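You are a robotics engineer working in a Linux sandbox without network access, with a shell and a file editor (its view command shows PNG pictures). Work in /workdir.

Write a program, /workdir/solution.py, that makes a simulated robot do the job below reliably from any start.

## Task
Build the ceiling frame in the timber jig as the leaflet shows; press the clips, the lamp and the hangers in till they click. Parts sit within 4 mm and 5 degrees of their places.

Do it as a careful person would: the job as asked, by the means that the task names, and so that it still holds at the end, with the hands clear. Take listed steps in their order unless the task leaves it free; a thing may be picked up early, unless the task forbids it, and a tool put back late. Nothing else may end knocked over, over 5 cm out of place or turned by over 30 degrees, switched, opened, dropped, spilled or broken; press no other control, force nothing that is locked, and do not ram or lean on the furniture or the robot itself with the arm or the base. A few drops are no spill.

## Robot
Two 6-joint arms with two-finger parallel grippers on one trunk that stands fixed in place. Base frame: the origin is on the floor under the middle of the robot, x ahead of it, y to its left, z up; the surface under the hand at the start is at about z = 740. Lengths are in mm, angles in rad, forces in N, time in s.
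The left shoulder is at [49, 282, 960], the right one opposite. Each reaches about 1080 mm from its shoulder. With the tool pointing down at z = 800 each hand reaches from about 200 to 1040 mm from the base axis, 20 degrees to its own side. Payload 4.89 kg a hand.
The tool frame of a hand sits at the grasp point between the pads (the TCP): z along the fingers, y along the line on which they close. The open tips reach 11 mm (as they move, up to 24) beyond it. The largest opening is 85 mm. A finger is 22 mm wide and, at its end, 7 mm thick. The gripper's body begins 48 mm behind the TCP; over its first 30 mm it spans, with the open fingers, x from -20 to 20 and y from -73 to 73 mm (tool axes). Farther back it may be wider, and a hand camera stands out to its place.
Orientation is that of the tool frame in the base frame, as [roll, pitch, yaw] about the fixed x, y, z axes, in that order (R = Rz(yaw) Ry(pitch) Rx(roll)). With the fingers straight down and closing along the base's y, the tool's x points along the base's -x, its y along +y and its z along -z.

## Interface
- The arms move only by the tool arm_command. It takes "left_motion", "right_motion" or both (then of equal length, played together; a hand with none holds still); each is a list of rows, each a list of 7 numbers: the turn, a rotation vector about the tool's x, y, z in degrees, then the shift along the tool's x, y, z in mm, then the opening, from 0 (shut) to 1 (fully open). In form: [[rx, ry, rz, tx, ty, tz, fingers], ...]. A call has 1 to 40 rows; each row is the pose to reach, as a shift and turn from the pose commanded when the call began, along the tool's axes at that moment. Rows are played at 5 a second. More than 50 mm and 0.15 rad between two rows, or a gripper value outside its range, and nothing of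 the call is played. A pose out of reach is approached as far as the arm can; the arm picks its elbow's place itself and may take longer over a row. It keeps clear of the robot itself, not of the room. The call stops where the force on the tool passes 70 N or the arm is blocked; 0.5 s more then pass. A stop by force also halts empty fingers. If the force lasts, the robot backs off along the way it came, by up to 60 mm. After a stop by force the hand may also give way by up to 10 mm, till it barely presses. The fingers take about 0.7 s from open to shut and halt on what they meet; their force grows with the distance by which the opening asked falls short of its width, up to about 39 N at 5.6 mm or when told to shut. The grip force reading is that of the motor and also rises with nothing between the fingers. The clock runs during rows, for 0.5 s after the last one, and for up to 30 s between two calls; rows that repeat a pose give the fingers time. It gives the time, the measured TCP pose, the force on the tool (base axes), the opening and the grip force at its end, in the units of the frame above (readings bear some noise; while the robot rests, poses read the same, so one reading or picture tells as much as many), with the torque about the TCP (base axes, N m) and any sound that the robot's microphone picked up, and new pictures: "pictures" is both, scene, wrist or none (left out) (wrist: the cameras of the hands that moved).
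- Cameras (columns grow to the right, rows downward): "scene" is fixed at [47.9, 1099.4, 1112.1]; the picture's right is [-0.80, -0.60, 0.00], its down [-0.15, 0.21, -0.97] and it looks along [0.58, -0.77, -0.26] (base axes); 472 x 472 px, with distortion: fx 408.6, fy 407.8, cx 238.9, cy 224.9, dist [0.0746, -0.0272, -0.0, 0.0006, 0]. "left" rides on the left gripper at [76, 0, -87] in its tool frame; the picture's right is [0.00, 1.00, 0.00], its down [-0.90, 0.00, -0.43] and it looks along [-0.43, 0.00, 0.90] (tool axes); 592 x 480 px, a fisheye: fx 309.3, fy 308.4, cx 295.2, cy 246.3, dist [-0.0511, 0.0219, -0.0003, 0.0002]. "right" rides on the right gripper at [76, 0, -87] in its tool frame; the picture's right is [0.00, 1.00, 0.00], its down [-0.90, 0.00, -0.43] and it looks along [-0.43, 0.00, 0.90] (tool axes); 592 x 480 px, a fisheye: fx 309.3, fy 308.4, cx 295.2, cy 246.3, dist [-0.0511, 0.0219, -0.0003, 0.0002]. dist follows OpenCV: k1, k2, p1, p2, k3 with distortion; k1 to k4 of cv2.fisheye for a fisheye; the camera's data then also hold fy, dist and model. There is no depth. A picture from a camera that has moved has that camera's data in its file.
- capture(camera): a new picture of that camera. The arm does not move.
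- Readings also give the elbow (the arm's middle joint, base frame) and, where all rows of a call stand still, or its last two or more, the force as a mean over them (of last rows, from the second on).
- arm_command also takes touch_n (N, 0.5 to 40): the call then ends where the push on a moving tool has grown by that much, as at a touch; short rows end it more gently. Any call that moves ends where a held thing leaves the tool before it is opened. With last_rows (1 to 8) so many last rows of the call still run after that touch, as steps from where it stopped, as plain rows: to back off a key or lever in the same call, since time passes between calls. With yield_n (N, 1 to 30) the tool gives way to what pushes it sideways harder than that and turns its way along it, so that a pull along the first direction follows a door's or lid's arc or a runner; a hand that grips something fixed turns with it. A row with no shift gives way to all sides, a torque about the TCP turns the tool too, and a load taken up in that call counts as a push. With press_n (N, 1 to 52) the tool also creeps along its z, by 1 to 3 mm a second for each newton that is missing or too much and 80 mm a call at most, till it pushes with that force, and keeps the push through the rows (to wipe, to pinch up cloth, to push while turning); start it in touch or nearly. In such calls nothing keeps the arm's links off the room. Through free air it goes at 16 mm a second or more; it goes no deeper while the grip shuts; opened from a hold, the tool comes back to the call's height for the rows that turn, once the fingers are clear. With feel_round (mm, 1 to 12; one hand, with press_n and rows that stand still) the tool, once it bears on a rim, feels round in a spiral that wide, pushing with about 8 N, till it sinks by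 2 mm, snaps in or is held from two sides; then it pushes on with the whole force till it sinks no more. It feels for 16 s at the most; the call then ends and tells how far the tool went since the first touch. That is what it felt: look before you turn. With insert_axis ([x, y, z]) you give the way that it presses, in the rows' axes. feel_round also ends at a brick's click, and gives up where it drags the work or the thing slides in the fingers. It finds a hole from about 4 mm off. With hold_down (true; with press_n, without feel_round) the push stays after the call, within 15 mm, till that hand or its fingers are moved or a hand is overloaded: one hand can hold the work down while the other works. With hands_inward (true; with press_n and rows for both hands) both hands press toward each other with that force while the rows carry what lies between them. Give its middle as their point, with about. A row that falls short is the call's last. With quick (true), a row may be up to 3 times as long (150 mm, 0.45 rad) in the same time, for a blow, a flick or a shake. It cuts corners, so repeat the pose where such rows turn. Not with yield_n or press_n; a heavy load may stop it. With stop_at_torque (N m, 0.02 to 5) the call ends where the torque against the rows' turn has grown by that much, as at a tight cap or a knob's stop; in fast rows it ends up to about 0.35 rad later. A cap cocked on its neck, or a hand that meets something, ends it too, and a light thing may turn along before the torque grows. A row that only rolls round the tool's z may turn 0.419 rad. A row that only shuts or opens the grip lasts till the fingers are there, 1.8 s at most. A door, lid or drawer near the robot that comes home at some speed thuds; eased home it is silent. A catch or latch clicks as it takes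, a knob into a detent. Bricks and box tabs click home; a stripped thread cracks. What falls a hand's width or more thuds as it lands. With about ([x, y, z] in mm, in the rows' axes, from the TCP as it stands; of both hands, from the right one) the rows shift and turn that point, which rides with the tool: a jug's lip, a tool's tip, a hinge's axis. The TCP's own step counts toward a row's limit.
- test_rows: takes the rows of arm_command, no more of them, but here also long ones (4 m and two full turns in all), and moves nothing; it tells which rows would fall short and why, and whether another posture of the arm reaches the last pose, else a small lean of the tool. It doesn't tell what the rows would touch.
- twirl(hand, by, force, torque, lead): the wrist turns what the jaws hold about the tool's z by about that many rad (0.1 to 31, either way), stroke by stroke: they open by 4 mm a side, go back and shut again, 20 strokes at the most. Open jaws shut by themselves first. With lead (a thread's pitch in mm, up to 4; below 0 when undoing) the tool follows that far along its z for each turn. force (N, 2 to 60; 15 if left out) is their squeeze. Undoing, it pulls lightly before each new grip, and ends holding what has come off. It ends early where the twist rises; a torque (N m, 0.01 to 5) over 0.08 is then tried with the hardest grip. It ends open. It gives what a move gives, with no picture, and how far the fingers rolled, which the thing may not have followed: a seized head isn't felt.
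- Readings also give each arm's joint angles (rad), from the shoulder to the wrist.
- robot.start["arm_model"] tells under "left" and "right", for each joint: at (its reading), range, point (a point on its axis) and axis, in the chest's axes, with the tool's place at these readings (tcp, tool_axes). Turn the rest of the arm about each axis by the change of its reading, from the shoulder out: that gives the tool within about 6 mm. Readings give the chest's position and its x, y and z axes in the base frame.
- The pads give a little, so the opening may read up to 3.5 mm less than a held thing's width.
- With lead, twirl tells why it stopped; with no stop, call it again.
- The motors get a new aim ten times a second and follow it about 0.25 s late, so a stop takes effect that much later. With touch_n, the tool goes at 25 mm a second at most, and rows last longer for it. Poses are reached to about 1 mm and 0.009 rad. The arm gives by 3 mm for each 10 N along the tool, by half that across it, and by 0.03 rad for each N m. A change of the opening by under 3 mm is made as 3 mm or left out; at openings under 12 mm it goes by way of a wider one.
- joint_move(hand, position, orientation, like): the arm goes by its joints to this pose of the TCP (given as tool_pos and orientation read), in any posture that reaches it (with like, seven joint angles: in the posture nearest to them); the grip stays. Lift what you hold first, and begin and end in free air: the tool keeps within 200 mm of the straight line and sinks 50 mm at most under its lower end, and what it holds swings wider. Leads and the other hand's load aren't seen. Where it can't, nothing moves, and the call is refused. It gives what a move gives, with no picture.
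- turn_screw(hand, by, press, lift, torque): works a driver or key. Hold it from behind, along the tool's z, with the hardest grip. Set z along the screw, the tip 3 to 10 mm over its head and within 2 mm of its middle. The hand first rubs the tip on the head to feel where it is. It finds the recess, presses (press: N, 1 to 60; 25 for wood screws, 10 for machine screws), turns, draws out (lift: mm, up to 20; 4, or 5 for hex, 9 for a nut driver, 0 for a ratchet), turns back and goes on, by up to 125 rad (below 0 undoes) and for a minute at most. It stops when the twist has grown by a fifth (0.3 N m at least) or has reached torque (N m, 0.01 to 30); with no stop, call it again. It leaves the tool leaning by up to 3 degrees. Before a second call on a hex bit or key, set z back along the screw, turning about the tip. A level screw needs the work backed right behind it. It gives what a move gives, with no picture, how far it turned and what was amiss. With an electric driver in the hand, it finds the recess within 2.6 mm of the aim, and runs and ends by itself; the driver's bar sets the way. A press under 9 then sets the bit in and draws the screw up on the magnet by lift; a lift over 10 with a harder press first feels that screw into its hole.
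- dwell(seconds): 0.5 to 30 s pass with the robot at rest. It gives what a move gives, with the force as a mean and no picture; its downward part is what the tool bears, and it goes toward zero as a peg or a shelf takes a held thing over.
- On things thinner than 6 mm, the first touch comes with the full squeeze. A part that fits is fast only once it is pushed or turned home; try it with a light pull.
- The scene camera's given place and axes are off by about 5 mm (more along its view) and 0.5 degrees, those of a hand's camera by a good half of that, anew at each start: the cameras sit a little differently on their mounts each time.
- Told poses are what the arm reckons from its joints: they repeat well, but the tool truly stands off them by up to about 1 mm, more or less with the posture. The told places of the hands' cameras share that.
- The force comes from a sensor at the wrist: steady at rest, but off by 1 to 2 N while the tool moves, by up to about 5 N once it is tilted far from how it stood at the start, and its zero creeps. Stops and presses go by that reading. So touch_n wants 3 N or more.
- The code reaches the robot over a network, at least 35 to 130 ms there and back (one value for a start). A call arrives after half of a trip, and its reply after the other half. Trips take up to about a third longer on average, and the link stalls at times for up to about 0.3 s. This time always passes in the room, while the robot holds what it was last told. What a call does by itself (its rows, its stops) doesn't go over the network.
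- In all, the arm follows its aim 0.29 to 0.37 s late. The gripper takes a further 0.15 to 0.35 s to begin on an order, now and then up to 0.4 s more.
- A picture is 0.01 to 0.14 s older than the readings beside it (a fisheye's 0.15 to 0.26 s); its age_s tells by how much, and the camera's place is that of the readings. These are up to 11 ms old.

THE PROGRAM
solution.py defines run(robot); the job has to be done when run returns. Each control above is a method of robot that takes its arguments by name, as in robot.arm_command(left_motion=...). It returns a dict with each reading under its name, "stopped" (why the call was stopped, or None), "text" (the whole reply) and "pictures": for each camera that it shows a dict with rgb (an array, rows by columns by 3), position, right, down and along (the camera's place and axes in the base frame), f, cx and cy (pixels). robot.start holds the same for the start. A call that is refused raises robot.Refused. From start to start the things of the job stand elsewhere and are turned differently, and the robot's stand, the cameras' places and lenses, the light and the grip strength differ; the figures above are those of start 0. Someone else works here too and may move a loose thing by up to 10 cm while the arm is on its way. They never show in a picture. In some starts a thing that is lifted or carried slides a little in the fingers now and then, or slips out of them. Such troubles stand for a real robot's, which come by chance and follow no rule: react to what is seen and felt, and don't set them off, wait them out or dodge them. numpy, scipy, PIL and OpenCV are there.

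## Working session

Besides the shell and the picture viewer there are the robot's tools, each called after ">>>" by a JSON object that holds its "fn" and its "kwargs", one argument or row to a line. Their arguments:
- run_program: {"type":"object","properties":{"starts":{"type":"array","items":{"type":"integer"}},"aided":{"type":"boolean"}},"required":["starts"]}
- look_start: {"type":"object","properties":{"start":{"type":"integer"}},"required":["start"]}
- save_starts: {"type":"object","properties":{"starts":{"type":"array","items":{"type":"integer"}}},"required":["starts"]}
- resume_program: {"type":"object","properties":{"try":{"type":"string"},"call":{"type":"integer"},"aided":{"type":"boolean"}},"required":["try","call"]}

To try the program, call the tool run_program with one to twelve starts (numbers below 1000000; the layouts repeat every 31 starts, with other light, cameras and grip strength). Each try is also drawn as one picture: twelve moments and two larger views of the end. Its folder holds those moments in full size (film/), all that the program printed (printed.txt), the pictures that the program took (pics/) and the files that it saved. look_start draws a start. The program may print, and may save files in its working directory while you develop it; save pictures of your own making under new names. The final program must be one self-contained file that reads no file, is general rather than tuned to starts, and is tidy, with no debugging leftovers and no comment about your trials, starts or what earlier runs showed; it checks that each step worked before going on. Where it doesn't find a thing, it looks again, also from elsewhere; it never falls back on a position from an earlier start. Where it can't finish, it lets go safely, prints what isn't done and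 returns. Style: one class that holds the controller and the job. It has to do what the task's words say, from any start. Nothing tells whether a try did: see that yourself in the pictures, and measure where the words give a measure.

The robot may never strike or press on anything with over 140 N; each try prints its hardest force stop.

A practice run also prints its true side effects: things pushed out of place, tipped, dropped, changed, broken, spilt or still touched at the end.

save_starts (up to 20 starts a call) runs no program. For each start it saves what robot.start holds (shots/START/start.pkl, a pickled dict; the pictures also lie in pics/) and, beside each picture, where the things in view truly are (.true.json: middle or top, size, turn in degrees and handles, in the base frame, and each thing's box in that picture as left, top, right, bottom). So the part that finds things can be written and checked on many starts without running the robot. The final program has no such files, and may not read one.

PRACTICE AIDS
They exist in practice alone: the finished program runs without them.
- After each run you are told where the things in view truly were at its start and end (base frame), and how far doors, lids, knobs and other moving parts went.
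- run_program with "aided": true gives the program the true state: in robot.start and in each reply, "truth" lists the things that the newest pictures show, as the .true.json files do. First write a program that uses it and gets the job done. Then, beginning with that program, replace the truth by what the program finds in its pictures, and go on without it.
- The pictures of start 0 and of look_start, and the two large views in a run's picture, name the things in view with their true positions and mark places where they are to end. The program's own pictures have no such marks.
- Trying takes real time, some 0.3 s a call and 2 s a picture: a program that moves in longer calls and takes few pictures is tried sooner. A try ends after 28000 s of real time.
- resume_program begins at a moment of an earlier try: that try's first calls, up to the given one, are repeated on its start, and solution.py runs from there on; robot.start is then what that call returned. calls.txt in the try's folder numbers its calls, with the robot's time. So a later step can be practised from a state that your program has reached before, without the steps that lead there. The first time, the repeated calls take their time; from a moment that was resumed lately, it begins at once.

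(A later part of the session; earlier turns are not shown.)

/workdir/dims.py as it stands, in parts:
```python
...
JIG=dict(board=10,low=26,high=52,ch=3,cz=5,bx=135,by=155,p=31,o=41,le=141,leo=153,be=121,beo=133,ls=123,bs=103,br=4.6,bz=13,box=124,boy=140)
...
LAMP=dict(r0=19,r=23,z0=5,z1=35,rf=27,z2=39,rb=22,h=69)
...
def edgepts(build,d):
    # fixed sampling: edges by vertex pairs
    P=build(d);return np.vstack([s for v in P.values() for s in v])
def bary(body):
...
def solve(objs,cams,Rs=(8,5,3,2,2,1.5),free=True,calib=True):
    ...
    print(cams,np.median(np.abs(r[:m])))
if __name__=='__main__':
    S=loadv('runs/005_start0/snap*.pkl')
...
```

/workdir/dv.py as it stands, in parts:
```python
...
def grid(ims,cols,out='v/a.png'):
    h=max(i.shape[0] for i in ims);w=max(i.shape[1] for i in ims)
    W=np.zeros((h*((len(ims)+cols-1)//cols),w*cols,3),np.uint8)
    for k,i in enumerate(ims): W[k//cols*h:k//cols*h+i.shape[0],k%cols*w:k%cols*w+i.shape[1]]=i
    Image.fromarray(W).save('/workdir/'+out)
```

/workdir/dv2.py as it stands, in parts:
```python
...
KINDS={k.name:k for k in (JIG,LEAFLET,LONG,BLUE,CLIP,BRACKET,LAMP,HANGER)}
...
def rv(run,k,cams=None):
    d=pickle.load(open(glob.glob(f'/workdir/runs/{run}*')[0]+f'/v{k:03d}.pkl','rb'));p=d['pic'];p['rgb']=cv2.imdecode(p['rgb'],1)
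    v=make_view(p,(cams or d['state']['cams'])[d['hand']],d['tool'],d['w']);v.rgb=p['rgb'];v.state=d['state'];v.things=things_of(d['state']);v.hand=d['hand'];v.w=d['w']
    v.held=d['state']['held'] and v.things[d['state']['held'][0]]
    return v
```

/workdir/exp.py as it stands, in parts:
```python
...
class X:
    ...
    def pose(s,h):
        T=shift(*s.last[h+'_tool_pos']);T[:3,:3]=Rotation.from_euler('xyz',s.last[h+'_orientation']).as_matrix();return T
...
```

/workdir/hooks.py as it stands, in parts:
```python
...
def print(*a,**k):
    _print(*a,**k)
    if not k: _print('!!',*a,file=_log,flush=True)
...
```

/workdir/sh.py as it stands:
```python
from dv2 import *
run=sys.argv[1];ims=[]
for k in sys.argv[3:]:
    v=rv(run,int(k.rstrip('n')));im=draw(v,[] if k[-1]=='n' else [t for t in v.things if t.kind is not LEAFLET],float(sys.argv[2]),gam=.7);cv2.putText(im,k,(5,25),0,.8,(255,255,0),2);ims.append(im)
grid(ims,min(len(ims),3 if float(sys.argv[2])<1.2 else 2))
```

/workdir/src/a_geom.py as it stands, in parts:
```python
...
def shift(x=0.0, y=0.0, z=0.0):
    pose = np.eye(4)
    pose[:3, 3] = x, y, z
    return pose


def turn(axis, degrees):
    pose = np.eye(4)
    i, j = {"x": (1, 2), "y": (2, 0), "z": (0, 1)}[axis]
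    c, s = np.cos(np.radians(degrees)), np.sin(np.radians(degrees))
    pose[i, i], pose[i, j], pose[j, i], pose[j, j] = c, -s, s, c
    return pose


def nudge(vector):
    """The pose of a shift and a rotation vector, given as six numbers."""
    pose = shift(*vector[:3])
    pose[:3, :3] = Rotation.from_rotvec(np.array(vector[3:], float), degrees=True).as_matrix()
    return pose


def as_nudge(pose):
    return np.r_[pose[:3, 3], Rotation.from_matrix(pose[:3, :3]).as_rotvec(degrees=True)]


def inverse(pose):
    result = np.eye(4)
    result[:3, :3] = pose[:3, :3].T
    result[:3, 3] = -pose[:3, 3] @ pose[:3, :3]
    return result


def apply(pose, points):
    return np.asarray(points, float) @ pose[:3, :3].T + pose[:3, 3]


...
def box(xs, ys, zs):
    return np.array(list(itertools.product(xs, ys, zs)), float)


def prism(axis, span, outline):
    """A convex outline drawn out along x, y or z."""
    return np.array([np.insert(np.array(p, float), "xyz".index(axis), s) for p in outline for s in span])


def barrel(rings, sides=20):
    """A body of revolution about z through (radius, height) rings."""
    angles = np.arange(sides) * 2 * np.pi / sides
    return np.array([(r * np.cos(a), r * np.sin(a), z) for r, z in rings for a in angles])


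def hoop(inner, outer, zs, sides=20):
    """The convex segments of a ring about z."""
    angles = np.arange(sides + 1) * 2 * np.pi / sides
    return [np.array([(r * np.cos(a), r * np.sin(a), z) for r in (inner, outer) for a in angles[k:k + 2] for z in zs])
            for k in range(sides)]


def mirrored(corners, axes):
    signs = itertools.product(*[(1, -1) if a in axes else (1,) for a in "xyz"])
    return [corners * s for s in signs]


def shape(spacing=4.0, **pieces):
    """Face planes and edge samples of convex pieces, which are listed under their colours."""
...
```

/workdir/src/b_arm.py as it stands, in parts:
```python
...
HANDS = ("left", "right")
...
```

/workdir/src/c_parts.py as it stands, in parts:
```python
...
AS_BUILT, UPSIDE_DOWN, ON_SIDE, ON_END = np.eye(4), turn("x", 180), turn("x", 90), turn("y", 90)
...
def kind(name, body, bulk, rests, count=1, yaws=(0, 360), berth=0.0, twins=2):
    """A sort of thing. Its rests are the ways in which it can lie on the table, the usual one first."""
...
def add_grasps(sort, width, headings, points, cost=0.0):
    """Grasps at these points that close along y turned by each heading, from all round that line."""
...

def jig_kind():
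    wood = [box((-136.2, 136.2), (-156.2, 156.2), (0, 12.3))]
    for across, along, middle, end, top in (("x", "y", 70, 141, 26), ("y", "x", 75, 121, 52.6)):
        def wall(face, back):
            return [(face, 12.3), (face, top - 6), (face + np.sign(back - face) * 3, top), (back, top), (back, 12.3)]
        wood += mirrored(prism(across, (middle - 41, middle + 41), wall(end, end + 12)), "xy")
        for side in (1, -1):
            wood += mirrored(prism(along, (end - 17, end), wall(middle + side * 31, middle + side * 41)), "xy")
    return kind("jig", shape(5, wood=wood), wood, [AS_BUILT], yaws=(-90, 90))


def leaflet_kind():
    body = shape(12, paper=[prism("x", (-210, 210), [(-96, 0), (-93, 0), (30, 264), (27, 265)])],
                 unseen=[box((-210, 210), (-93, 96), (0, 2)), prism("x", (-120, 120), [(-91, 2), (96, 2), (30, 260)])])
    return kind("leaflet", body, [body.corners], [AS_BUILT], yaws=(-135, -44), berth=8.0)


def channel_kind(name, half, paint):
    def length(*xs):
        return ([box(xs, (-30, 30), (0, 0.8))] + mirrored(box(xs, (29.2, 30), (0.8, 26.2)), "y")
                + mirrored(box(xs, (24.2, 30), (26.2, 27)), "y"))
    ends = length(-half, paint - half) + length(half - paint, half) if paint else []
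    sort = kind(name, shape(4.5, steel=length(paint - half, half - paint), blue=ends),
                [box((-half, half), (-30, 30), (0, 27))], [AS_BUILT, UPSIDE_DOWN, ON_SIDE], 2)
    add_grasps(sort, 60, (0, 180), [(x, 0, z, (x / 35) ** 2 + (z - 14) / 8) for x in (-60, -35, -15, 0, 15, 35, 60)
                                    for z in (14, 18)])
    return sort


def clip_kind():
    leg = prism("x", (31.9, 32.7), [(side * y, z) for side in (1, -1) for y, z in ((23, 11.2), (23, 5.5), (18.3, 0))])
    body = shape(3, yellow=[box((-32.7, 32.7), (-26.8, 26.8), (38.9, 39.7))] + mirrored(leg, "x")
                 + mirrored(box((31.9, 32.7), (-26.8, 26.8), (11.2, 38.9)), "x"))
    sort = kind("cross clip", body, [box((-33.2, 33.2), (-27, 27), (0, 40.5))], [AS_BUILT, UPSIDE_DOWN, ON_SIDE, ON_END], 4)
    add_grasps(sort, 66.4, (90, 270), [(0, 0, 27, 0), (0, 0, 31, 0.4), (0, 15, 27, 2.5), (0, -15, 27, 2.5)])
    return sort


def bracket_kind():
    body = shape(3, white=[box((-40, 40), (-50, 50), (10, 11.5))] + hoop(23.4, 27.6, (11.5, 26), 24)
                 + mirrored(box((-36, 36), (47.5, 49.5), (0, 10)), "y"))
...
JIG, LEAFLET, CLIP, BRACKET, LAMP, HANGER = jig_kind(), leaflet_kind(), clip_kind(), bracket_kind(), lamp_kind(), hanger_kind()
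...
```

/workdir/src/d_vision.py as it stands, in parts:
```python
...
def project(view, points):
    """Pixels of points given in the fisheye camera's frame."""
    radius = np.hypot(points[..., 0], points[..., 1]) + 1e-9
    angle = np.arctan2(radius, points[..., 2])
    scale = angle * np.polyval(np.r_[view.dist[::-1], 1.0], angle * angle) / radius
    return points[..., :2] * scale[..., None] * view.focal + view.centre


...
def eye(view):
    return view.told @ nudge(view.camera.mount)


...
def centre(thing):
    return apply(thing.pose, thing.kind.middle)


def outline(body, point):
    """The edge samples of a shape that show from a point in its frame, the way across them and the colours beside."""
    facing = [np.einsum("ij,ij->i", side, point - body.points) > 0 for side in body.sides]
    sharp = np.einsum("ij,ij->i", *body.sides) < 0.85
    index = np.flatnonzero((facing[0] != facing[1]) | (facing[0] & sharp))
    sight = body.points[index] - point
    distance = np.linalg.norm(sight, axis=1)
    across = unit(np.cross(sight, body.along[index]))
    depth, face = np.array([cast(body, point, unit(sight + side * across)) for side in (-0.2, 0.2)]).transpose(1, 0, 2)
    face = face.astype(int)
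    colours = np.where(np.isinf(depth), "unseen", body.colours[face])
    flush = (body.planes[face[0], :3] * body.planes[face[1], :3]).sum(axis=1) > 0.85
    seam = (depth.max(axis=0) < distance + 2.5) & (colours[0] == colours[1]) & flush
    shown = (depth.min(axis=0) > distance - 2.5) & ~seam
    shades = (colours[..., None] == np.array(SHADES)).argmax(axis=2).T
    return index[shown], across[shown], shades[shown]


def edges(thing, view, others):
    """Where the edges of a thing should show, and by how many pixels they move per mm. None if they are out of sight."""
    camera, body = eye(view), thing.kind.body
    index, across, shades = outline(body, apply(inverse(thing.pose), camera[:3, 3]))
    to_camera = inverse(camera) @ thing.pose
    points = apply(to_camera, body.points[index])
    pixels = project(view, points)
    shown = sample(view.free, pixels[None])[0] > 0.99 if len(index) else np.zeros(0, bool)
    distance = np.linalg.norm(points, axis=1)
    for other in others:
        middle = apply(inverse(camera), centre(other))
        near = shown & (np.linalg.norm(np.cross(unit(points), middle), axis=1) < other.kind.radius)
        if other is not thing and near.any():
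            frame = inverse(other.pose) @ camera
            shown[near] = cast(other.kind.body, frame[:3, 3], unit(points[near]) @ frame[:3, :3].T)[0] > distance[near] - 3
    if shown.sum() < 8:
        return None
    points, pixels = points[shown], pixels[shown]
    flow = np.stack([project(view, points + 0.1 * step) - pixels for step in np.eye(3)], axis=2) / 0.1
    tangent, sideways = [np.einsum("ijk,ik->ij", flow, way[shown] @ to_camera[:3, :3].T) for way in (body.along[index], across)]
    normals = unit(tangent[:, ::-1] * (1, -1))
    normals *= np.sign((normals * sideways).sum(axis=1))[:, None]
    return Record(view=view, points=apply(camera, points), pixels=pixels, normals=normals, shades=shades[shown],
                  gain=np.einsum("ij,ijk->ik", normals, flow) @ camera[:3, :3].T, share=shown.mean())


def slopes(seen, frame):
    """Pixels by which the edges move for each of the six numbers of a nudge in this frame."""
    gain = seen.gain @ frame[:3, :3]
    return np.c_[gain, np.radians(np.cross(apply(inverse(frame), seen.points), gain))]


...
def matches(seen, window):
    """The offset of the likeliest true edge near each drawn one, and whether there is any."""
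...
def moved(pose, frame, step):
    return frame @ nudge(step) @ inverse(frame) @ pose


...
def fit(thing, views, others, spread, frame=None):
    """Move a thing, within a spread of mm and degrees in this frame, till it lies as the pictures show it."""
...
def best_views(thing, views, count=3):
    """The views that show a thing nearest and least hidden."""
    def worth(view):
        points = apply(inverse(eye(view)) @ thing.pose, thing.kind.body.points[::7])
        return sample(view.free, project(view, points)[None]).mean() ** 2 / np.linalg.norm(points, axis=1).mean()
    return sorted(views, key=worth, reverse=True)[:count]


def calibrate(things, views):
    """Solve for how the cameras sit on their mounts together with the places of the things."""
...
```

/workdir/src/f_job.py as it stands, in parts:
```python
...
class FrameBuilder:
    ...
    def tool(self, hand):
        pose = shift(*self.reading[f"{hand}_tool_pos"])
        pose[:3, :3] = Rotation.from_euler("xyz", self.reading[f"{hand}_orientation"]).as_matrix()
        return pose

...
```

```bash
cd /workdir && export OMP_NUM_THREADS=1 OPENBLAS_NUM_THREADS=1 && cat dims.py | head -70; grep -E "pic|==" runs/008_start12/log.txt | awk '{if($1=="==") printf "\n%s %s:", $2,$3; else printf " %s",$3}'; echo; python sh.py 008 1.1 20 21 22 35 36 37
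```

```text
from dv import *
def jig(d):
    b,lo,hi=d['board'],d['low'],d['high'];c=d['ch'];cz=d['cz']
    w=[box((-d['bx'],d['bx']),(-d['by'],d['by']),(0,b))]
    p,o=d['p'],d['o']
    w+=mirrored(prism('x',(70-o,70+o),[(d['le'],b),(d['le'],lo-cz),(d['le']+c,lo),(d['leo'],lo),(d['leo'],b)]),'xy')
    w+=mirrored(prism('y',(75-o,75+o),[(d['be'],b),(d['be'],hi-cz),(d['be']+c,hi),(d['beo'],hi),(d['beo'],b)]),'xy')
    for s in(1,-1):
        w+=mirrored(prism('y',(d['ls'],d['le']),[(70+s*p,b),(70+s*p,lo-cz),(70+s*(p+c),lo),(70+s*o,lo),(70+s*o,b)]),'xy')
        w+=mirrored(prism('x',(d['bs'],d['be']),[(75+s*p,b),(75+s*p,hi-cz),(75+s*(p+c),hi),(75+s*o,hi),(75+s*o,b)]),'xy')
    bolt=barrel([(d['br'],b),(d['br'],d['bz'])],6)+(d['box'],d['boy'],0)
    return dict(wood=w,steel=mirrored(bolt,'xy'))
JIG=dict(board=10,low=26,high=52,ch=3,cz=5,bx=135,by=155,p=31,o=41,le=141,leo=153,be=121,beo=133,ls=123,bs=103,br=4.6,bz=13,box=124,boy=140)
def blue(d):
    L=120;t=d['t'];w=d['w'];h=d['h']
    def u(xs): return [box(xs,(-w,w),(0,t))]+mirrored(box(xs,(w-t,w),(t,h-t)),'y')+mirrored(box(xs,(w-d['lip'],w),(h-t,h)),'y')
    e=d['L']-d['e']
    return dict(steel=u((-e,e)),blue=u((e,d['L']))+u((-d['L'],-e)))
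BLUE=dict(t=1.5,w=30,h=27,lip=5,e=20,L=120)
def clip(d):
    a,b,h,t=d['a'],d['b'],d['h'],d['t']
    return dict(yellow=[box((-a,a),(-b,b),(h-t,h))]+mirrored(box((a-t,a),(-b,b),(d['s'],h-t)),'x')+mirrored(prism('x',(a-t,a),[(s*y,z) for s in(1,-1) for y,z in((d['b2'],d['s']),(d['b2'],d['s2']),(d['b3'],0))]),'x'))
CLIP=dict(a=33.5,b=27,h=40.5,t=2,s=12,b2=23.5,s2=5,b3=19)
def bracket(d):
    return dict(white=[box((-d['a'],d['a']),(-d['b'],d['b']),(d['z0'],d['z1']))]+mirrored(box((-d['la'],d['la']),(d['lb0'],d['lb']),(0,d['z0'])),'y')+hoop(d['ri'],d['ro'],(d['z1'],d['h']),24))
BRACKET=dict(a=40,b=50,z0=10,z1=12,la=37,lb0=46,lb=48,ri=24,ro=28,h=26)
def lamp(d):
    return dict(steel=[barrel([(d['r0'],0),(d['r'],d['z0']),(d['r'],d['z1'])],24)],black=[barrel([(d['rf'],d['z1']),(d['rf'],d['z2'])],24),barrel([(d['rb'],d['z2']),(d['rb'],d['h'])],24)])
LAMP=dict(r0=19,r=23,z0=5,z1=35,rf=27,z2=39,rb=22,h=69)
def hanger(d):
    a=d['a']
    foot=prism('x',(-a,a),[(s*y,z) for s in(1,-1) for y,z in((d['f0'],0),(d['f1'],d['fz']),(d['f1'],d['z0']))])
    eye=[apply(shift(0,0,d['ez'])@turn('x',90),p) for p in hoop(d['ei'],d['eo'],(-1.8,1.8),12)]
    return dict(black=[foot],steel=[box((-a,a),(-d['pw'],d['pw']),(d['z0'],d['z1'])),box((-a,a),(-d['b'],d['b']),(d['z2'],d['z3']))]+mirrored(box((-a,a),(d['g'],d['b']),(d['z1'],d['z2'])),'y')+[barrel([(d['rr'],d['z3']),(d['rr'],d['ez']-d['eo'])],12)]+eye,
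        green=[box((-d['ga'],d['ga']),(-d['g'],d['g']),(d['z1'],d['z2']))])
HANGER=dict(a=16,f0=19,f1=25,fz=8,z0=14,z1=16,pw=28,b=17,g=15,z2=53,z3=55,ga=15,rr=2.5,ez=110,ei=6,eo=10)
def edgepts(build,d):
    # fixed sampling: edges by vertex pairs
    P=build(d);return np.vstack([s for v in P.values() for s in v])
def bary(body):
    # each edge sample as a blend of two corners
    C=body.corners;out=[]
    offs=np.cumsum([0]+[len(p) for p in body.pieces]);k=0
    for p,t in zip(body.points,body.along):
        while True:
            Q=body.pieces[k]-p;s=Q@t;on=np.linalg.norm(Q-s[:,None]*t,axis=1)<1e-3
            if (on&(s<0)).any() and (on&(s>0)).any(): break
            k+=1
        a=np.flatnonzero(on&(s<0))[0];b=np.flatnonzero(on&(s>0))[0];out.append((offs[k]+a,offs[k]+b,-s[a]/(s[b]-s[a])))
    o=np.array(out);return o[:,0].astype(int),o[:,1].astype(int),o[:,2:]
def match(v,body,pose,R,dark):
    T=inverse(v.pose)@pose;i=outline(body,inverse(T)[:3,3]);uv=project(v,apply(T,body.points[i]));t=unit(project(v,apply(T,body.points[i]+.5*body.along[i]))-uv);n=t[:,::-1]*(1,-1)
    s=np.arange(-R-1,R+1.01,.25);pr=sample(v.tone,uv[:,None]+s[None,:,None]*n[:,None]);g=np.linalg.norm(pr[:,6:]-pr[:,:-6],axis=2);s=s[3:-3]
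    pk=(g[:,1:-1]>=g[:,:-2])&(g[:,1:-1]>=g[:,2:]);sc=np.where(pk,g[:,1:-1]*np.exp(-(s[1:-1]/R)**2),0);k=sc.argmax(1)
    ok=(sc.max(1)>9)&(uv>8).all(1)&(uv<(584,472)).all(1)&(np.linalg.norm(uv-v.centre,axis=1)<320)
    if dark: ok&=pr.mean(2).min(1)>dark
    return i[ok],(uv+s[1:-1][k,None]*n)[ok],n[ok]
def solve(objs,cams,Rs=(8,5,3,2,2,1.5),free=True,calib=True):
    # objs: Record(build,d,free,pose,dof,views,dark); cams: dict name->6vec
    for R in Rs:
        M=[]
        for o in objs:
            body=shape(3,**o.build(o.d));o.body=body;a,b,w=bary(body)
            for v in o.views:
                v.pose=v.told@nudge(cams[v.cam]+v.own);i,uv,n=match(v,body,o.pose,R,o.dark);M.append((o,v,a[i],b[i],w[i],uv,n))
        V=list({id(v):v for o in objs for v in o.views}.values())
        def unpack(x):
            k=0;C={};O={};W={}
            for c in cams: C[c]=cams[c]+x[k:k+6]*calib;k+=6
            for v in V: W[id(v)]=v.own+np.r_[x[k:k+3],0,0,0];k+=3
 0 1 2 3 4 5 6 7
long channel: 8 9 10
long channel: 11 12 13
blue-ended channel: 14 15 16
blue-ended channel: 17 18 19
cross clip: 20 21 22
cross clip: 23 24 25
cross clip: 26 27 28
cross clip: 29 30 31
lamp bracket: 32 33 34
spot lamp: 35 36 37
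ceiling hanger: 38 39
ceiling hanger: 40 41 42
ceiling hanger: 43 44
ceiling hanger: 45 46 47
ceiling hanger:
```

View /workdir/v/a.png

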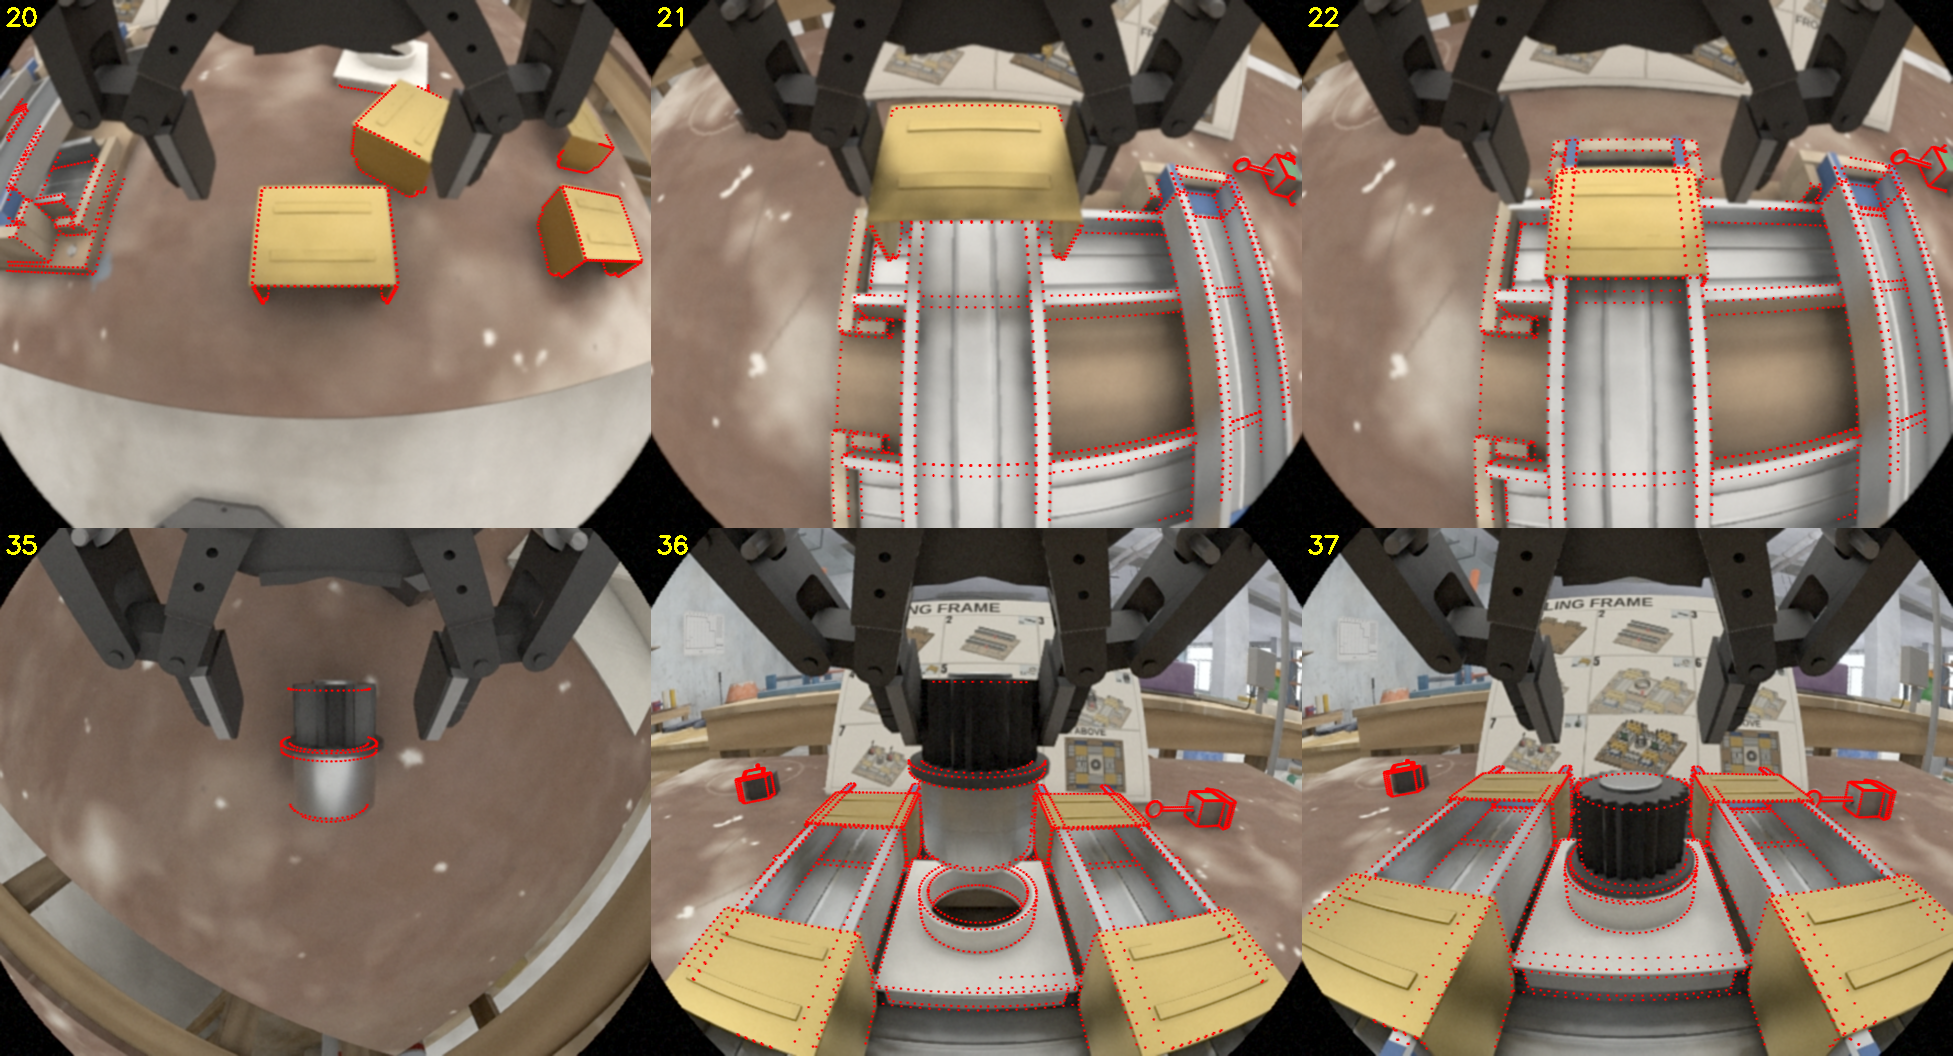

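```bash
cd /workdir && export OMP_NUM_THREADS=1 OPENBLAS_NUM_THREADS=1 && python - <<'E'
s=open('src/d_vision.py').read()
s=s.replace("shown = (depth.min(axis=0) > distance - 2.5) & ~seam","shown = (depth.max(axis=0) > distance - 0.6) & ~seam")
s=s.replace("[0] > distance[near] - 3","[0] > distance[near]")
open('src/d_vision.py','w').write(s)
E
cat > dims2.py <<'E'
from dv2 import *
import dims as D
def longc(d):
    t,w,h=d['t'],d['w'],d['h'];xs=(-d['L'],d['L'])
    return dict(steel=[box(xs,(-w,w),(0,t))]+mirrored(box(xs,(w-t,w),(t,h-t)),'y')+mirrored(box(xs,(w-d['lip'],w),(h-t,h)),'y'))
def jig(d): return dict(wood=D.jig(d)['wood'])
def hanger(d):
    a=d['a']
    foot=prism('x',(-d['fa'],d['fa']),[(s*y,z) for s in(1,-1) for y,z in((d['f0'],0),(d['f1'],d['fz']),(d['f1'],d['z0']))])
    ring=apply(shift(0,0,d['ez'])@turn('x',90),barrel([(d['eo'],-1),(d['eo'],1)],14))
    return dict(black=[foot],steel=[box((-a,a),(-d['pw'],d['pw']),(d['z0'],d['z1'])),box((-a,a),(-d['b'],d['b']),(d['z2'],d['z3']))]+mirrored(box((-a,a),(d['g'],d['b']),(d['z1'],d['z2'])),'y')+[barrel([(d['rr'],d['z3']),(d['rr'],d['ez']-d['eo'])],14),ring],
        green=[box((-d['ga'],d['ga']),(-d['g'],d['g']),(d['z1'],d['z2']))])
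M={'jig':[jig,dict(board=12.3,low=26,high=52.6,ch=3,cz=6,bx=136.2,by=156.2,p=31,o=41,le=141,leo=153,be=121,beo=133,ls=124,bs=104,br=4.6,bz=13,box=124,boy=140)],
 'long channel':[longc,dict(t=.8,w=30,h=27,lip=5.8,L=140)],'blue-ended channel':[D.blue,dict(t=.8,w=30,h=27,lip=5.8,e=20,L=120)],
 'cross clip':[D.clip,dict(a=32.9,b=26.8,h=40,t=.9,s=11.2,b2=23,s2=5.5,b3=18.3)],
 'lamp bracket':[D.bracket,dict(a=40,b=50,z0=10,z1=11.5,la=36,lb0=47.5,lb=49.5,ri=23.4,ro=27.3,h=26)],
 'spot lamp':[D.lamp,dict(r0=19.2,r=22.6,z0=3.5,z1=35.5,rf=26.3,z2=39.5,rb=21.8,h=69)],
 'ceiling hanger':[hanger,dict(a=16,fa=16,f0=19.2,f1=23.3,fz=7,z0=14,z1=16.5,pw=28,b=16.1,g=14.6,z2=50.8,z3=52.8,ga=15.9,rr=2,ez=110.7,eo=9.5)]}
def load(run,ks):
    V=[rv(run,k) for k in ks];cams=V[-1].state['cams'];objs={};obs=[]
    final=V[-1].things
    for v in V:
        v.camera=cams[v.hand];v.own=np.zeros(6);v.base=v.told.copy();T=v.things or V[8].things;v.objs=[]
        for i,t in enumerate(T):
            if t.kind is LEAFLET: continue
            if t is v.held: key=(i,'held',id(v))
            elif t.place is not None or t.kind is JIG: key=(i,'seat')
            elif t.kind is LAMP: key=(i,id(v))
            else: key=(i,round(t.pose[0,3]/25),round(t.pose[1,3]/25))
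            if key not in objs:
                o=objs[key]=Record(kind=t.kind,pose=t.pose.copy(),key=key,dof=np.array([1,1,1,1,1,1.]) if (key[1] in('held','seat') and t.kind is not JIG) or t.kind is LAMP else np.array([1,1,1e-5,1e-5,1e-5,1]))
                if key[1]=='seat' and t.kind is not JIG: o.pose=V[8].things[0].pose@t.place
                elif key[1]=='held': fit(o,[v],[],(5,1,5,1,6,1),v.tool)
                elif t.kind is not JIG: fit(o,best_views(o,[v]+([] if t.kind is LAMP else V[:8])),[],(4,4,0,0,0,8))
            v.objs.append(objs[key])
    return V,cams,list(objs.values())
def adjust(sets,wins=(3,2.5,2,1.8,1.5,1.5),free=True):
    names=[(n,k) for n in M for k in M[n][1]];d0={n:dict(M[n][1]) for n in M}
    for w in wins:
        J={}
        for n,(b,d) in M.items():
            body=KINDS[n].body=shape(3.5,**b(d));a,c,wt=D.bary(body);C=body.corners;J[n]=[cKDTree(body.points),{}]
            for k in d:
                dC=(D.edgepts(b,{**d,k:d[k]+.01})-C)/.01;J[n][1][k]=dC[a]*(1-wt)+dC[c]*wt
        cams=[c for s in sets for c in s[1].values()];V=[v for s in sets for v in s[0]];O=[o for s in sets for o in s[2]]
        ix={id(x):len(names)+6*i for i,x in enumerate(cams+V+O)};N=len(names)+6*len(ix)
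        prior=np.r_[np.full(len(names),.5 if free else 1e-5),np.tile([3,3,3,.4,.4,.4],len(cams)),np.tile([.3,.3,.3,.04,.04,.04],len(V)),np.concatenate([o.dof*2 for o in O])]
        pull=np.r_[[d0[n][k]-M[n][1][k] for n,k in names],-np.concatenate([c.mount for c in cams]),-np.concatenate([v.own for v in V]),np.zeros(6*len(O))]
        blocks=[]
        for v in V:
            for o in v.objs:
                e=edges(o,v,v.objs)
                if not e or np.linalg.norm(e.points-eye(v)[:3,3],axis=1).mean()>420: continue
                m,g=matches(e,w);i=J[o.kind.name][0].query(apply(inverse(o.pose),e.points))[1];gl=e.gain@o.pose[:3,:3]
                ks=list(M[o.kind.name][1]);sc=-slopes(e,eye(v))
                A=np.c_[np.array([(J[o.kind.name][1][k][i]*gl).sum(1) for k in ks]).T,sc,sc,slopes(e,shift(*centre(o)))]
                cols=np.r_[[names.index((o.kind.name,k)) for k in ks],ix[id(v.camera)]+np.arange(6),ix[id(v)]+np.arange(6),ix[id(o)]+np.arange(6)]
                blocks.append((A[g],m[g],cols))
        x=np.zeros(N)
        for wd in (1,.6,.4,.4):
            H=np.diag(prior**-2.);r=pull*prior**-2.
            for A,m,c in blocks:
                W=A.T/(1+((m-A@x[c])/wd)**2)*.5;H[np.ix_(c,c)]+=W@A;r[c]+=W@m
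            x=np.linalg.solve(H,r)
        print(w,'med',np.median(np.abs(np.concatenate([m-A@x[c] for A,m,c in blocks]))))
        for (n,k),s in zip(names,x): M[n][1][k]+=s
        for n,k,lo in (('long channel','t',.5),('blue-ended channel','t',.5),('cross clip','t',.5)): M[n][1][k]=max(M[n][1][k],lo)
        for c in cams: c.mount=c.mount+x[ix[id(c)]:][:6]
        for v in V: v.own=v.own+x[ix[id(v)]:][:6];v.told=v.base@nudge(v.own)
        for o in O: o.pose=moved(o.pose,shift(*centre(o)),x[ix[id(o)]:][:6])
    for n in M: print(n,{k:round(float(a),1) for k,a in M[n][1].items()})
if __name__=='__main__':
    S=load('008',range(48));print({h:c.mount for h,c in S[1].items()});adjust([S]);print({h:c.mount for h,c in S[1].items()})
    J=S[2][0].pose;print(as_nudge(J))
    for o in S[2]:
        if o.key[1]=='seat': print(o.kind.name,apply(inverse(J),o.pose[:3,3]),o.pose[:3,2]*57)
    print('own',np.std([v.own for v in S[0]],axis=0))
    for v in S[0]:
        for o in v.objs:
            if o.key[1]=='held': print(o.kind.name,(inverse(v.tool)@o.pose)[:3,3],(inverse(v.tool)@v.held.pose)[:3,3])
E
time python dims2.py
```

```text
{'left': array([-0.42, -1.52, -3.62,  0.07, -0.25,  0.24]), 'right': array([ 0.71,  0.11, -2.71, -0.02,  0.18, -0.18])}
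3 med 0.3258855244250577
2.5 med 0.29323509319936963
2 med 0.2600051350350975
1.8 med 0.2411765607673826
1.5 med 0.2869454739902653
1.5 med 0.28888342039595005
jig {'board': 11.4, 'low': 24.8, 'high': 51.9, 'ch': 3.0, 'cz': 6.1, 'bx': 136.4, 'by': 156.8, 'p': 30.9, 'o': 40.8, 'le': 141.0, 'leo': 153.1, 'be': 120.9, 'beo': 133.0, 'ls': 124.1, 'bs': 104.0, 'br': 4.6, 'bz': 13.0, 'box': 124.0, 'boy': 140.0}
long channel {'t': 0.5, 'w': 29.4, 'h': 27.1, 'lip': 5.6, 'L': 140.8}
blue-ended channel {'t': 0.5, 'w': 29.5, 'h': 26.8, 'lip': 5.6, 'e': 20.4, 'L': 120.7}
cross clip {'a': 32.7, 'b': 27.1, 'h': 39.6, 't': 0.5, 's': 11.1, 'b2': 23.1, 's2': 5.2, 'b3': 18.7}
lamp bracket {'a': 40.4, 'b': 50.1, 'z0': 10.2, 'z1': 10.8, 'la': 36.0, 'lb0': 47.5, 'lb': 49.6, 'ri': 23.3, 'ro': 27.8, 'h': 25.3}
spot lamp {'r0': 19.4, 'r': 22.8, 'z0': 3.2, 'z1': 35.6, 'rf': 26.7, 'z2': 39.6, 'rb': 21.4, 'h': 69.4}
ceiling hanger {'a': 15.2, 'fa': 15.8, 'f0': 19.2, 'f1': 23.0, 'fz': 7.2, 'z0': 14.0, 'z1': 16.4, 'pw': 27.9, 'b': 16.2, 'g': 14.6, 'z2': 50.4, 'z3': 52.7, 'ga': 15.1, 'rr': 1.9, 'ez': 110.6, 'eo': 9.4}
{'left': array([-0.68, -1.98, -2.44,  0.11, -0.24,  0.29]), 'right': array([ 1.61, -0.03, -2.15, -0.02,  0.07, -0.22])}
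[735.7   49.78 740.    -0.    -0.    -0.04]
jig [0. 0. 0.] [-0.  0. 57.]
long channel [70.91  0.03 11.66] [ 0.16  0.04 57.  ]
long channel [-69.45  -0.07  11.95] [ 0.2   0.01 57.  ]
blue-ended channel [ 0.88 74.72 39.12] [ 0.11  0.17 57.  ]
blue-ended channel [  0.38 -74.99  39.13] [ 0.14  0.19 57.  ]
cross clip [71.21 75.18 27.82] [-0.3   0.02 57.  ]
cross clip [ 71.25 -75.1   27.94] [-0.31  0.32 57.  ]
cross clip [-69.3   74.76  27.89] [ 0.01  0.14 57.  ]
cross clip [-69.11 -75.32  27.97] [-0.2  0.  57. ]
lamp bracket [ 1.33  0.39 30.25] [ 0.19 -0.29 57.  ]
spot lamp [ 1.92  1.07 20.31] [-0.14 -0.73 57.  ]
ceiling hanger [-4.04 74.15 53.26] [ 1.49 -0.59 56.98]
own [0.27 0.29 0.2  0.02 0.02 0.01]
long channel [-0.44 -0.98 24.51] [ 0.    0.   24.11]
long channel [-0.19  0.13 24.58] [ 0.   -0.   24.11]
blue-ended channel [-0.43  0.19 23.83] [ 0.   -0.   24.11]
blue-ended channel [-0.54 -0.22 23.19] [-0.   -0.   24.11]
cross clip [-0.41  0.35 35.18] [-0.  -0.  35.5]
cross clip [-0.09 -0.02 35.32] [-0.   0.  35.5]
cross clip [-0.26  0.15 36.33] [ 0.   0.  35.5]
cross clip [ 0.12  0.43 35.06] [ 0.   0.  35.5]
lamp bracket [-1.01 -0.54 34.73] [-0.    0.   34.62]
spot lamp [41.08 -0.11 51.75] [39.6   0.   52.74]
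ceiling hanger [33.7   0.17 14.23] [35.    0.   14.53]
ceiling hanger [33.94 -0.66  6.02] [33.81 -0.    5.47]
ceiling hanger [21.87 -0.13 44.87] [21.92 -0.   42.11]
real	0m27.446s
user	0m26.700s
sys	0m0.712s
```

```bash
cd /workdir && export OMP_NUM_THREADS=1 OPENBLAS_NUM_THREADS=1 && cat > t17.py <<'E'
from dv2 import *
ims=[]
for k in (38,39,40,44,46,47):
    v=rv('008',k);c=[t for t in v.things if t.kind is HANGER];t=min(c,key=lambda t:np.linalg.norm(centre(t)-v.tool[:3,3]))
    uv=project(v,apply(inverse(eye(v))@t.pose,[0,0,45.]));x,y=uv.round().astype(int);r=110
    im=np.pad(v.rgb,((r,r),(r,r),(0,0)))[y:y+2*r,x:x+2*r]
    ims.append(cv2.resize((255*(np.rot90(im,2)/255.)**.55).astype(np.uint8),None,fx=2.3,fy=2.3,interpolation=cv2.INTER_CUBIC))
grid(ims,3)
E
python t17.py
```

```text
(no output)
```

View /workdir/v/a.png

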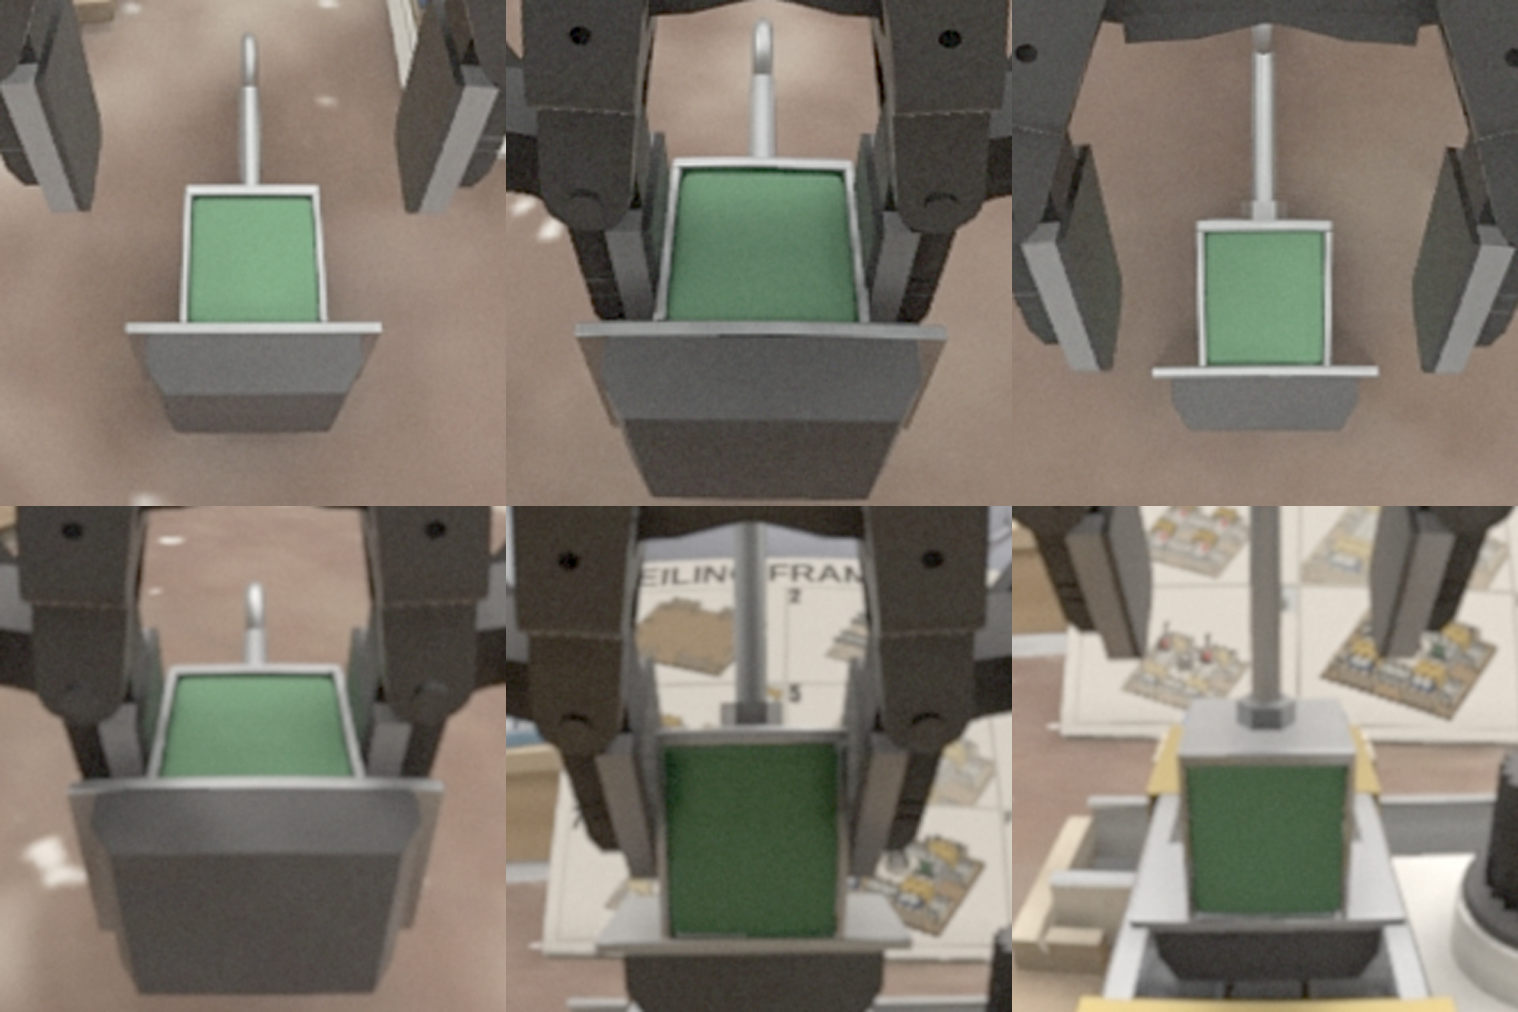

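```bash
cd /workdir && export OMP_NUM_THREADS=1 OPENBLAS_NUM_THREADS=1 && python - <<'E'
s=open('src/c_parts.py').read()
a=s.index('def jig_kind')
s=s[:a]+'''def jig_kind():
    wood = [box((-136.3, 136.3), (-156.5, 156.5), (0, 11.7))]
    for across, along, middle, end, top in (("x", "y", 70, 141, 25), ("y", "x", 75, 121, 52)):
        def wall(face, back):
            return [(face, 11.7), (face, top - 6), (face + np.sign(back - face) * 3, top), (back, top), (back, 11.7)]
        wood += mirrored(prism(across, (middle - 41, middle + 41), wall(end, end + 12)), "xy")
        for side in (1, -1):
            wood += mirrored(prism(along, (end - 17, end), wall(middle + side * 31, middle + side * 41)), "xy")
    return kind("jig", shape(5, wood=wood), wood, [AS_BUILT], yaws=(-90, 90))


def leaflet_kind():
    body = shape(12, paper=[prism("x", (-210, 210), [(-96, 0), (-93, 0), (30, 264), (27, 265)])],
                 unseen=[box((-210, 210), (-93, 96), (0, 2)), prism("x", (-120, 120), [(-91, 2), (96, 2), (30, 260)])])
    return kind("leaflet", body, [body.corners], [AS_BUILT], yaws=(-135, -44), berth=8.0)


def channel_kind(name, half, paint):
    def length(*xs):
        return ([box(xs, (-29.6, 29.6), (0, 0.6))] + mirrored(box(xs, (29, 29.6), (0.6, 26.4)), "y")
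                + mirrored(box(xs, (24, 29.6), (26.4, 27)), "y"))
    ends = length(-half, paint - half) + length(half - paint, half) if paint else []
    sort = kind(name, shape(4.5, steel=length(paint - half, half - paint), blue=ends),
                [box((-half, half), (-30, 30), (0, 27))], [AS_BUILT, UPSIDE_DOWN, ON_SIDE], 2)
    add_grasps(sort, 60, (0, 180), [(x, 0, z, (x / 35) ** 2 + (z - 14) / 8)
                                    for x in (-60, -35, -15, 0, 15, 35, 60) for z in (14, 18)])
    return sort


def clip_kind():
    leg = prism("x", (32, 32.7), [(side * y, z) for side in (1, -1) for y, z in ((23, 11.1), (23, 5.3), (18.6, 0))])
    body = shape(3, yellow=[box((-32.7, 32.7), (-27, 27), (39, 39.7))] + mirrored(leg, "x")
                 + mirrored(box((32, 32.7), (-27, 27), (11.1, 39)), "x"))
    sort = kind("cross clip", body, [box((-33.1, 33.1), (-27, 27), (0, 40))],
                [AS_BUILT, UPSIDE_DOWN, ON_SIDE, ON_END], 4)
    add_grasps(sort, 66.2, (90, 270), [(0, 0, 27, 0), (0, 0, 31, 0.4), (0, 15, 27, 2.5), (0, -15, 27, 2.5)])
    add_grasps(sort, 54, (0, 180), [(x, 0, 32, 9) for x in (-26, 0, 26)])
    return sort


def bracket_kind():
    body = shape(3, white=[box((-40.2, 40.2), (-50, 50), (10, 11))] + hoop(23.3, 27.7, (11, 25.5), 24)
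                 + mirrored(box((-36, 36), (47.5, 49.5), (0, 10)), "y"))
    sort = kind("lamp bracket", body, [box((-40, 40), (-50, 50), (0, 12)), barrel([(27, 12), (27, 26)], 12)],
                [AS_BUILT, UPSIDE_DOWN])
    add_grasps(sort, 54.4, range(0, 360, 15), [(0, 0, 23.5, 0), (0, 0, 27.5, 1)])
    return sort


def lamp_kind():
    can = [(19.4, 0), (22.8, 3.3), (22.8, 35.6)]
    flange, fins = [(26.7, 35.6), (26.7, 39.6)], [(21.5, 39.6), (21.5, 69.3)]
    sort = kind("spot lamp", shape(3, steel=[barrel(can, 24)], black=[barrel(flange, 24), barrel(fins, 24)]),
                [barrel(rings, 12) for rings in (can[::2], flange, fins)],
                [turn("y", 83), turn("y", 99), AS_BUILT, UPSIDE_DOWN], twins=24)
    add_grasps(sort, 44, range(0, 360, 30), [(0, 0, 56, 0)])
    return sort


def hanger_kind():
    foot = prism("x", (-16, 16), [(side * y, z) for side in (1, -1) for y, z in ((19.2, 0), (23, 7.2), (23, 14))])
    plate = box((-16, 16), (-28, 28), (14, 16.2))
    cage = mirrored(box((-15, 15), (14.6, 16.1), (16.2, 50.4)), "y") + [box((-15, 15), (-16.1, 16.1), (50.4, 52.6))]
    ring = apply(shift(z=110.6) @ turn("x", 90), barrel([(9.4, -1.3), (9.4, 1.3)], 14))
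    body = shape(3, black=[foot], green=[box((-14.7, 14.7), (-14.6, 14.6), (16.2, 50.4))],
                 steel=[plate, barrel([(2, 52.6), (2, 101.5)], 14), ring] + cage)
    bulk = [np.vstack([foot, plate]), box((-15, 15), (-16, 16), (16.2, 53)), box((-4, 4), (-4, 4), (53, 102)),
            box((-10, 10), (-4, 4), (101, 121))]
    sort = kind("ceiling hanger", body, bulk, [ON_END, AS_BUILT, turn("x", 104), turn("x", 72)], 2)
    add_grasps(sort, 32, (0, 180), [(0, 0, 35, 0), (4, 0, 35, 0.2), (-4, 0, 35, 0.2), (4, 0, 42, 1), (-4, 0, 42, 1)])
    add_grasps(sort, 30, (90, 270), [(0, 0, 35, 0.5), (0, 0, 42, 1)])
    return sort


JIG, LEAFLET, CLIP, BRACKET = jig_kind(), leaflet_kind(), clip_kind(), bracket_kind()
LONG, BLUE = channel_kind("long channel", 140.5, 0), channel_kind("blue-ended channel", 120.5, 20.3)
LAMP, HANGER = lamp_kind(), hanger_kind()
ACROSS = turn("z", 90)

# The leaflet's steps: each part's places in the jig, how far it sinks in, and which parts guide it along x and y.
STEPS = [Record(kind=LONG, places=[shift(x, 0, 12) @ ACROSS for x in (70, -70)], entry=14, guides=(), clicks=False),
         Record(kind=BLUE, places=[shift(0, y, 39) for y in (75, -75)], entry=14, guides=(), clicks=False),
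         Record(kind=CLIP, places=[shift(x, y, 27.8) @ ACROSS for x in (70, -70) for y in (75, -75)], entry=39,
                guides=(LONG, BLUE), clicks=True),
         Record(kind=BRACKET, places=[shift(z=29.8) @ ACROSS], entry=39, guides=(LONG, CLIP), clicks=False),
         Record(kind=LAMP, places=[shift(z=20)], entry=48, guides=(BRACKET, BRACKET), clicks=True),
         Record(kind=HANGER, places=[shift(0, y, 52.3) for y in (75, -75)], entry=16, guides=(None, BLUE), clicks=True)]
'''
open('src/c_parts.py','w').write(s)
E
cat > t18.py <<'E'
from dv2 import *
print({k.name:len(k.grasps) for k in KINDS.values()})
V=[rv('008',k) for k in range(9)];T=V[8].things;cams={h:Record(mount=np.zeros(6),cast=V[8].state['cams'][h].cast) for h in HANDS};V=V[:8]
for v in V: v.camera=cams[v.hand]
for i in range(2):
    calibrate([t for t in T if t.kind not in(LEAFLET,LAMP)],V);print({h:c.mount for h,c in cams.items()},T[0].pose[:3,3])
E
python t18.py; cat t11.py
```

```text
{'jig': 0, 'leaflet': 0, 'long channel': 334, 'blue-ended channel': 340, 'cross clip': 280, 'lamp bracket': 288, 'spot lamp': 180, 'ceiling hanger': 180}
{'left': array([-0.65, -1.7 , -3.44,  0.07, -0.22,  0.25]), 'right': array([ 0.75,  0.03, -2.52, -0.01,  0.17, -0.19])} [735.63  48.92 740.  ]
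{'left': array([-0.66, -1.72, -3.51,  0.07, -0.22,  0.25]), 'right': array([ 0.74,  0.02, -2.51, -0.01,  0.17, -0.2 ])} [735.63  48.92 740.  ]
from dv2 import *
for s in map(int,sys.argv[1:]):
    t0=time.time();V,c=views_of(s);plan=plan_view(V,(250,-800),(1500,1000));top=table_top(plan);known=[];o=[]
    for K in (JIG,LEAFLET,BLUE,CLIP,BRACKET,HANGER,LAMP,LONG):
        F=find(K,K.count,K.rests[:1],plan,top,V,known);known+=F[:K.count];o.append(K.name[:3])
        for k,t in enumerate(F):
            tr=[(c,y) for n,c,y,_ in TR[s] if n==K.name]+([(np.array(LEAF[s]),LEAF[s][2])] if K is LEAFLET and s in LEAF else [])
            p=centre(t);yaw=np.degrees(np.arctan2(t.pose[1,0],t.pose[0,0]));bad=True
            if tr: c,y=min(tr,key=lambda a:np.linalg.norm(a[0][:2]-p[:2]));bad=np.linalg.norm(p[:2]-c[:2])>8 or (K not in(LAMP,HANGER) and abs((yaw-y+90)%180-90)>2)
            o.append(('|' if k==K.count else '')+'%.0f'%(100*t.score)+('!(%.0f,%.0f,%.0f)'%(*p[:2],yaw) if bad and k<K.count and K is not JIG else ''))
        if len(F)<K.count: o.append('MISSING')
    print(s,'%.0fs'%(time.time()-t0),*o);pickle.dump([(t.kind.name,t.pose) for t in known],open(f'v/found{s}.pkl','wb'))
```

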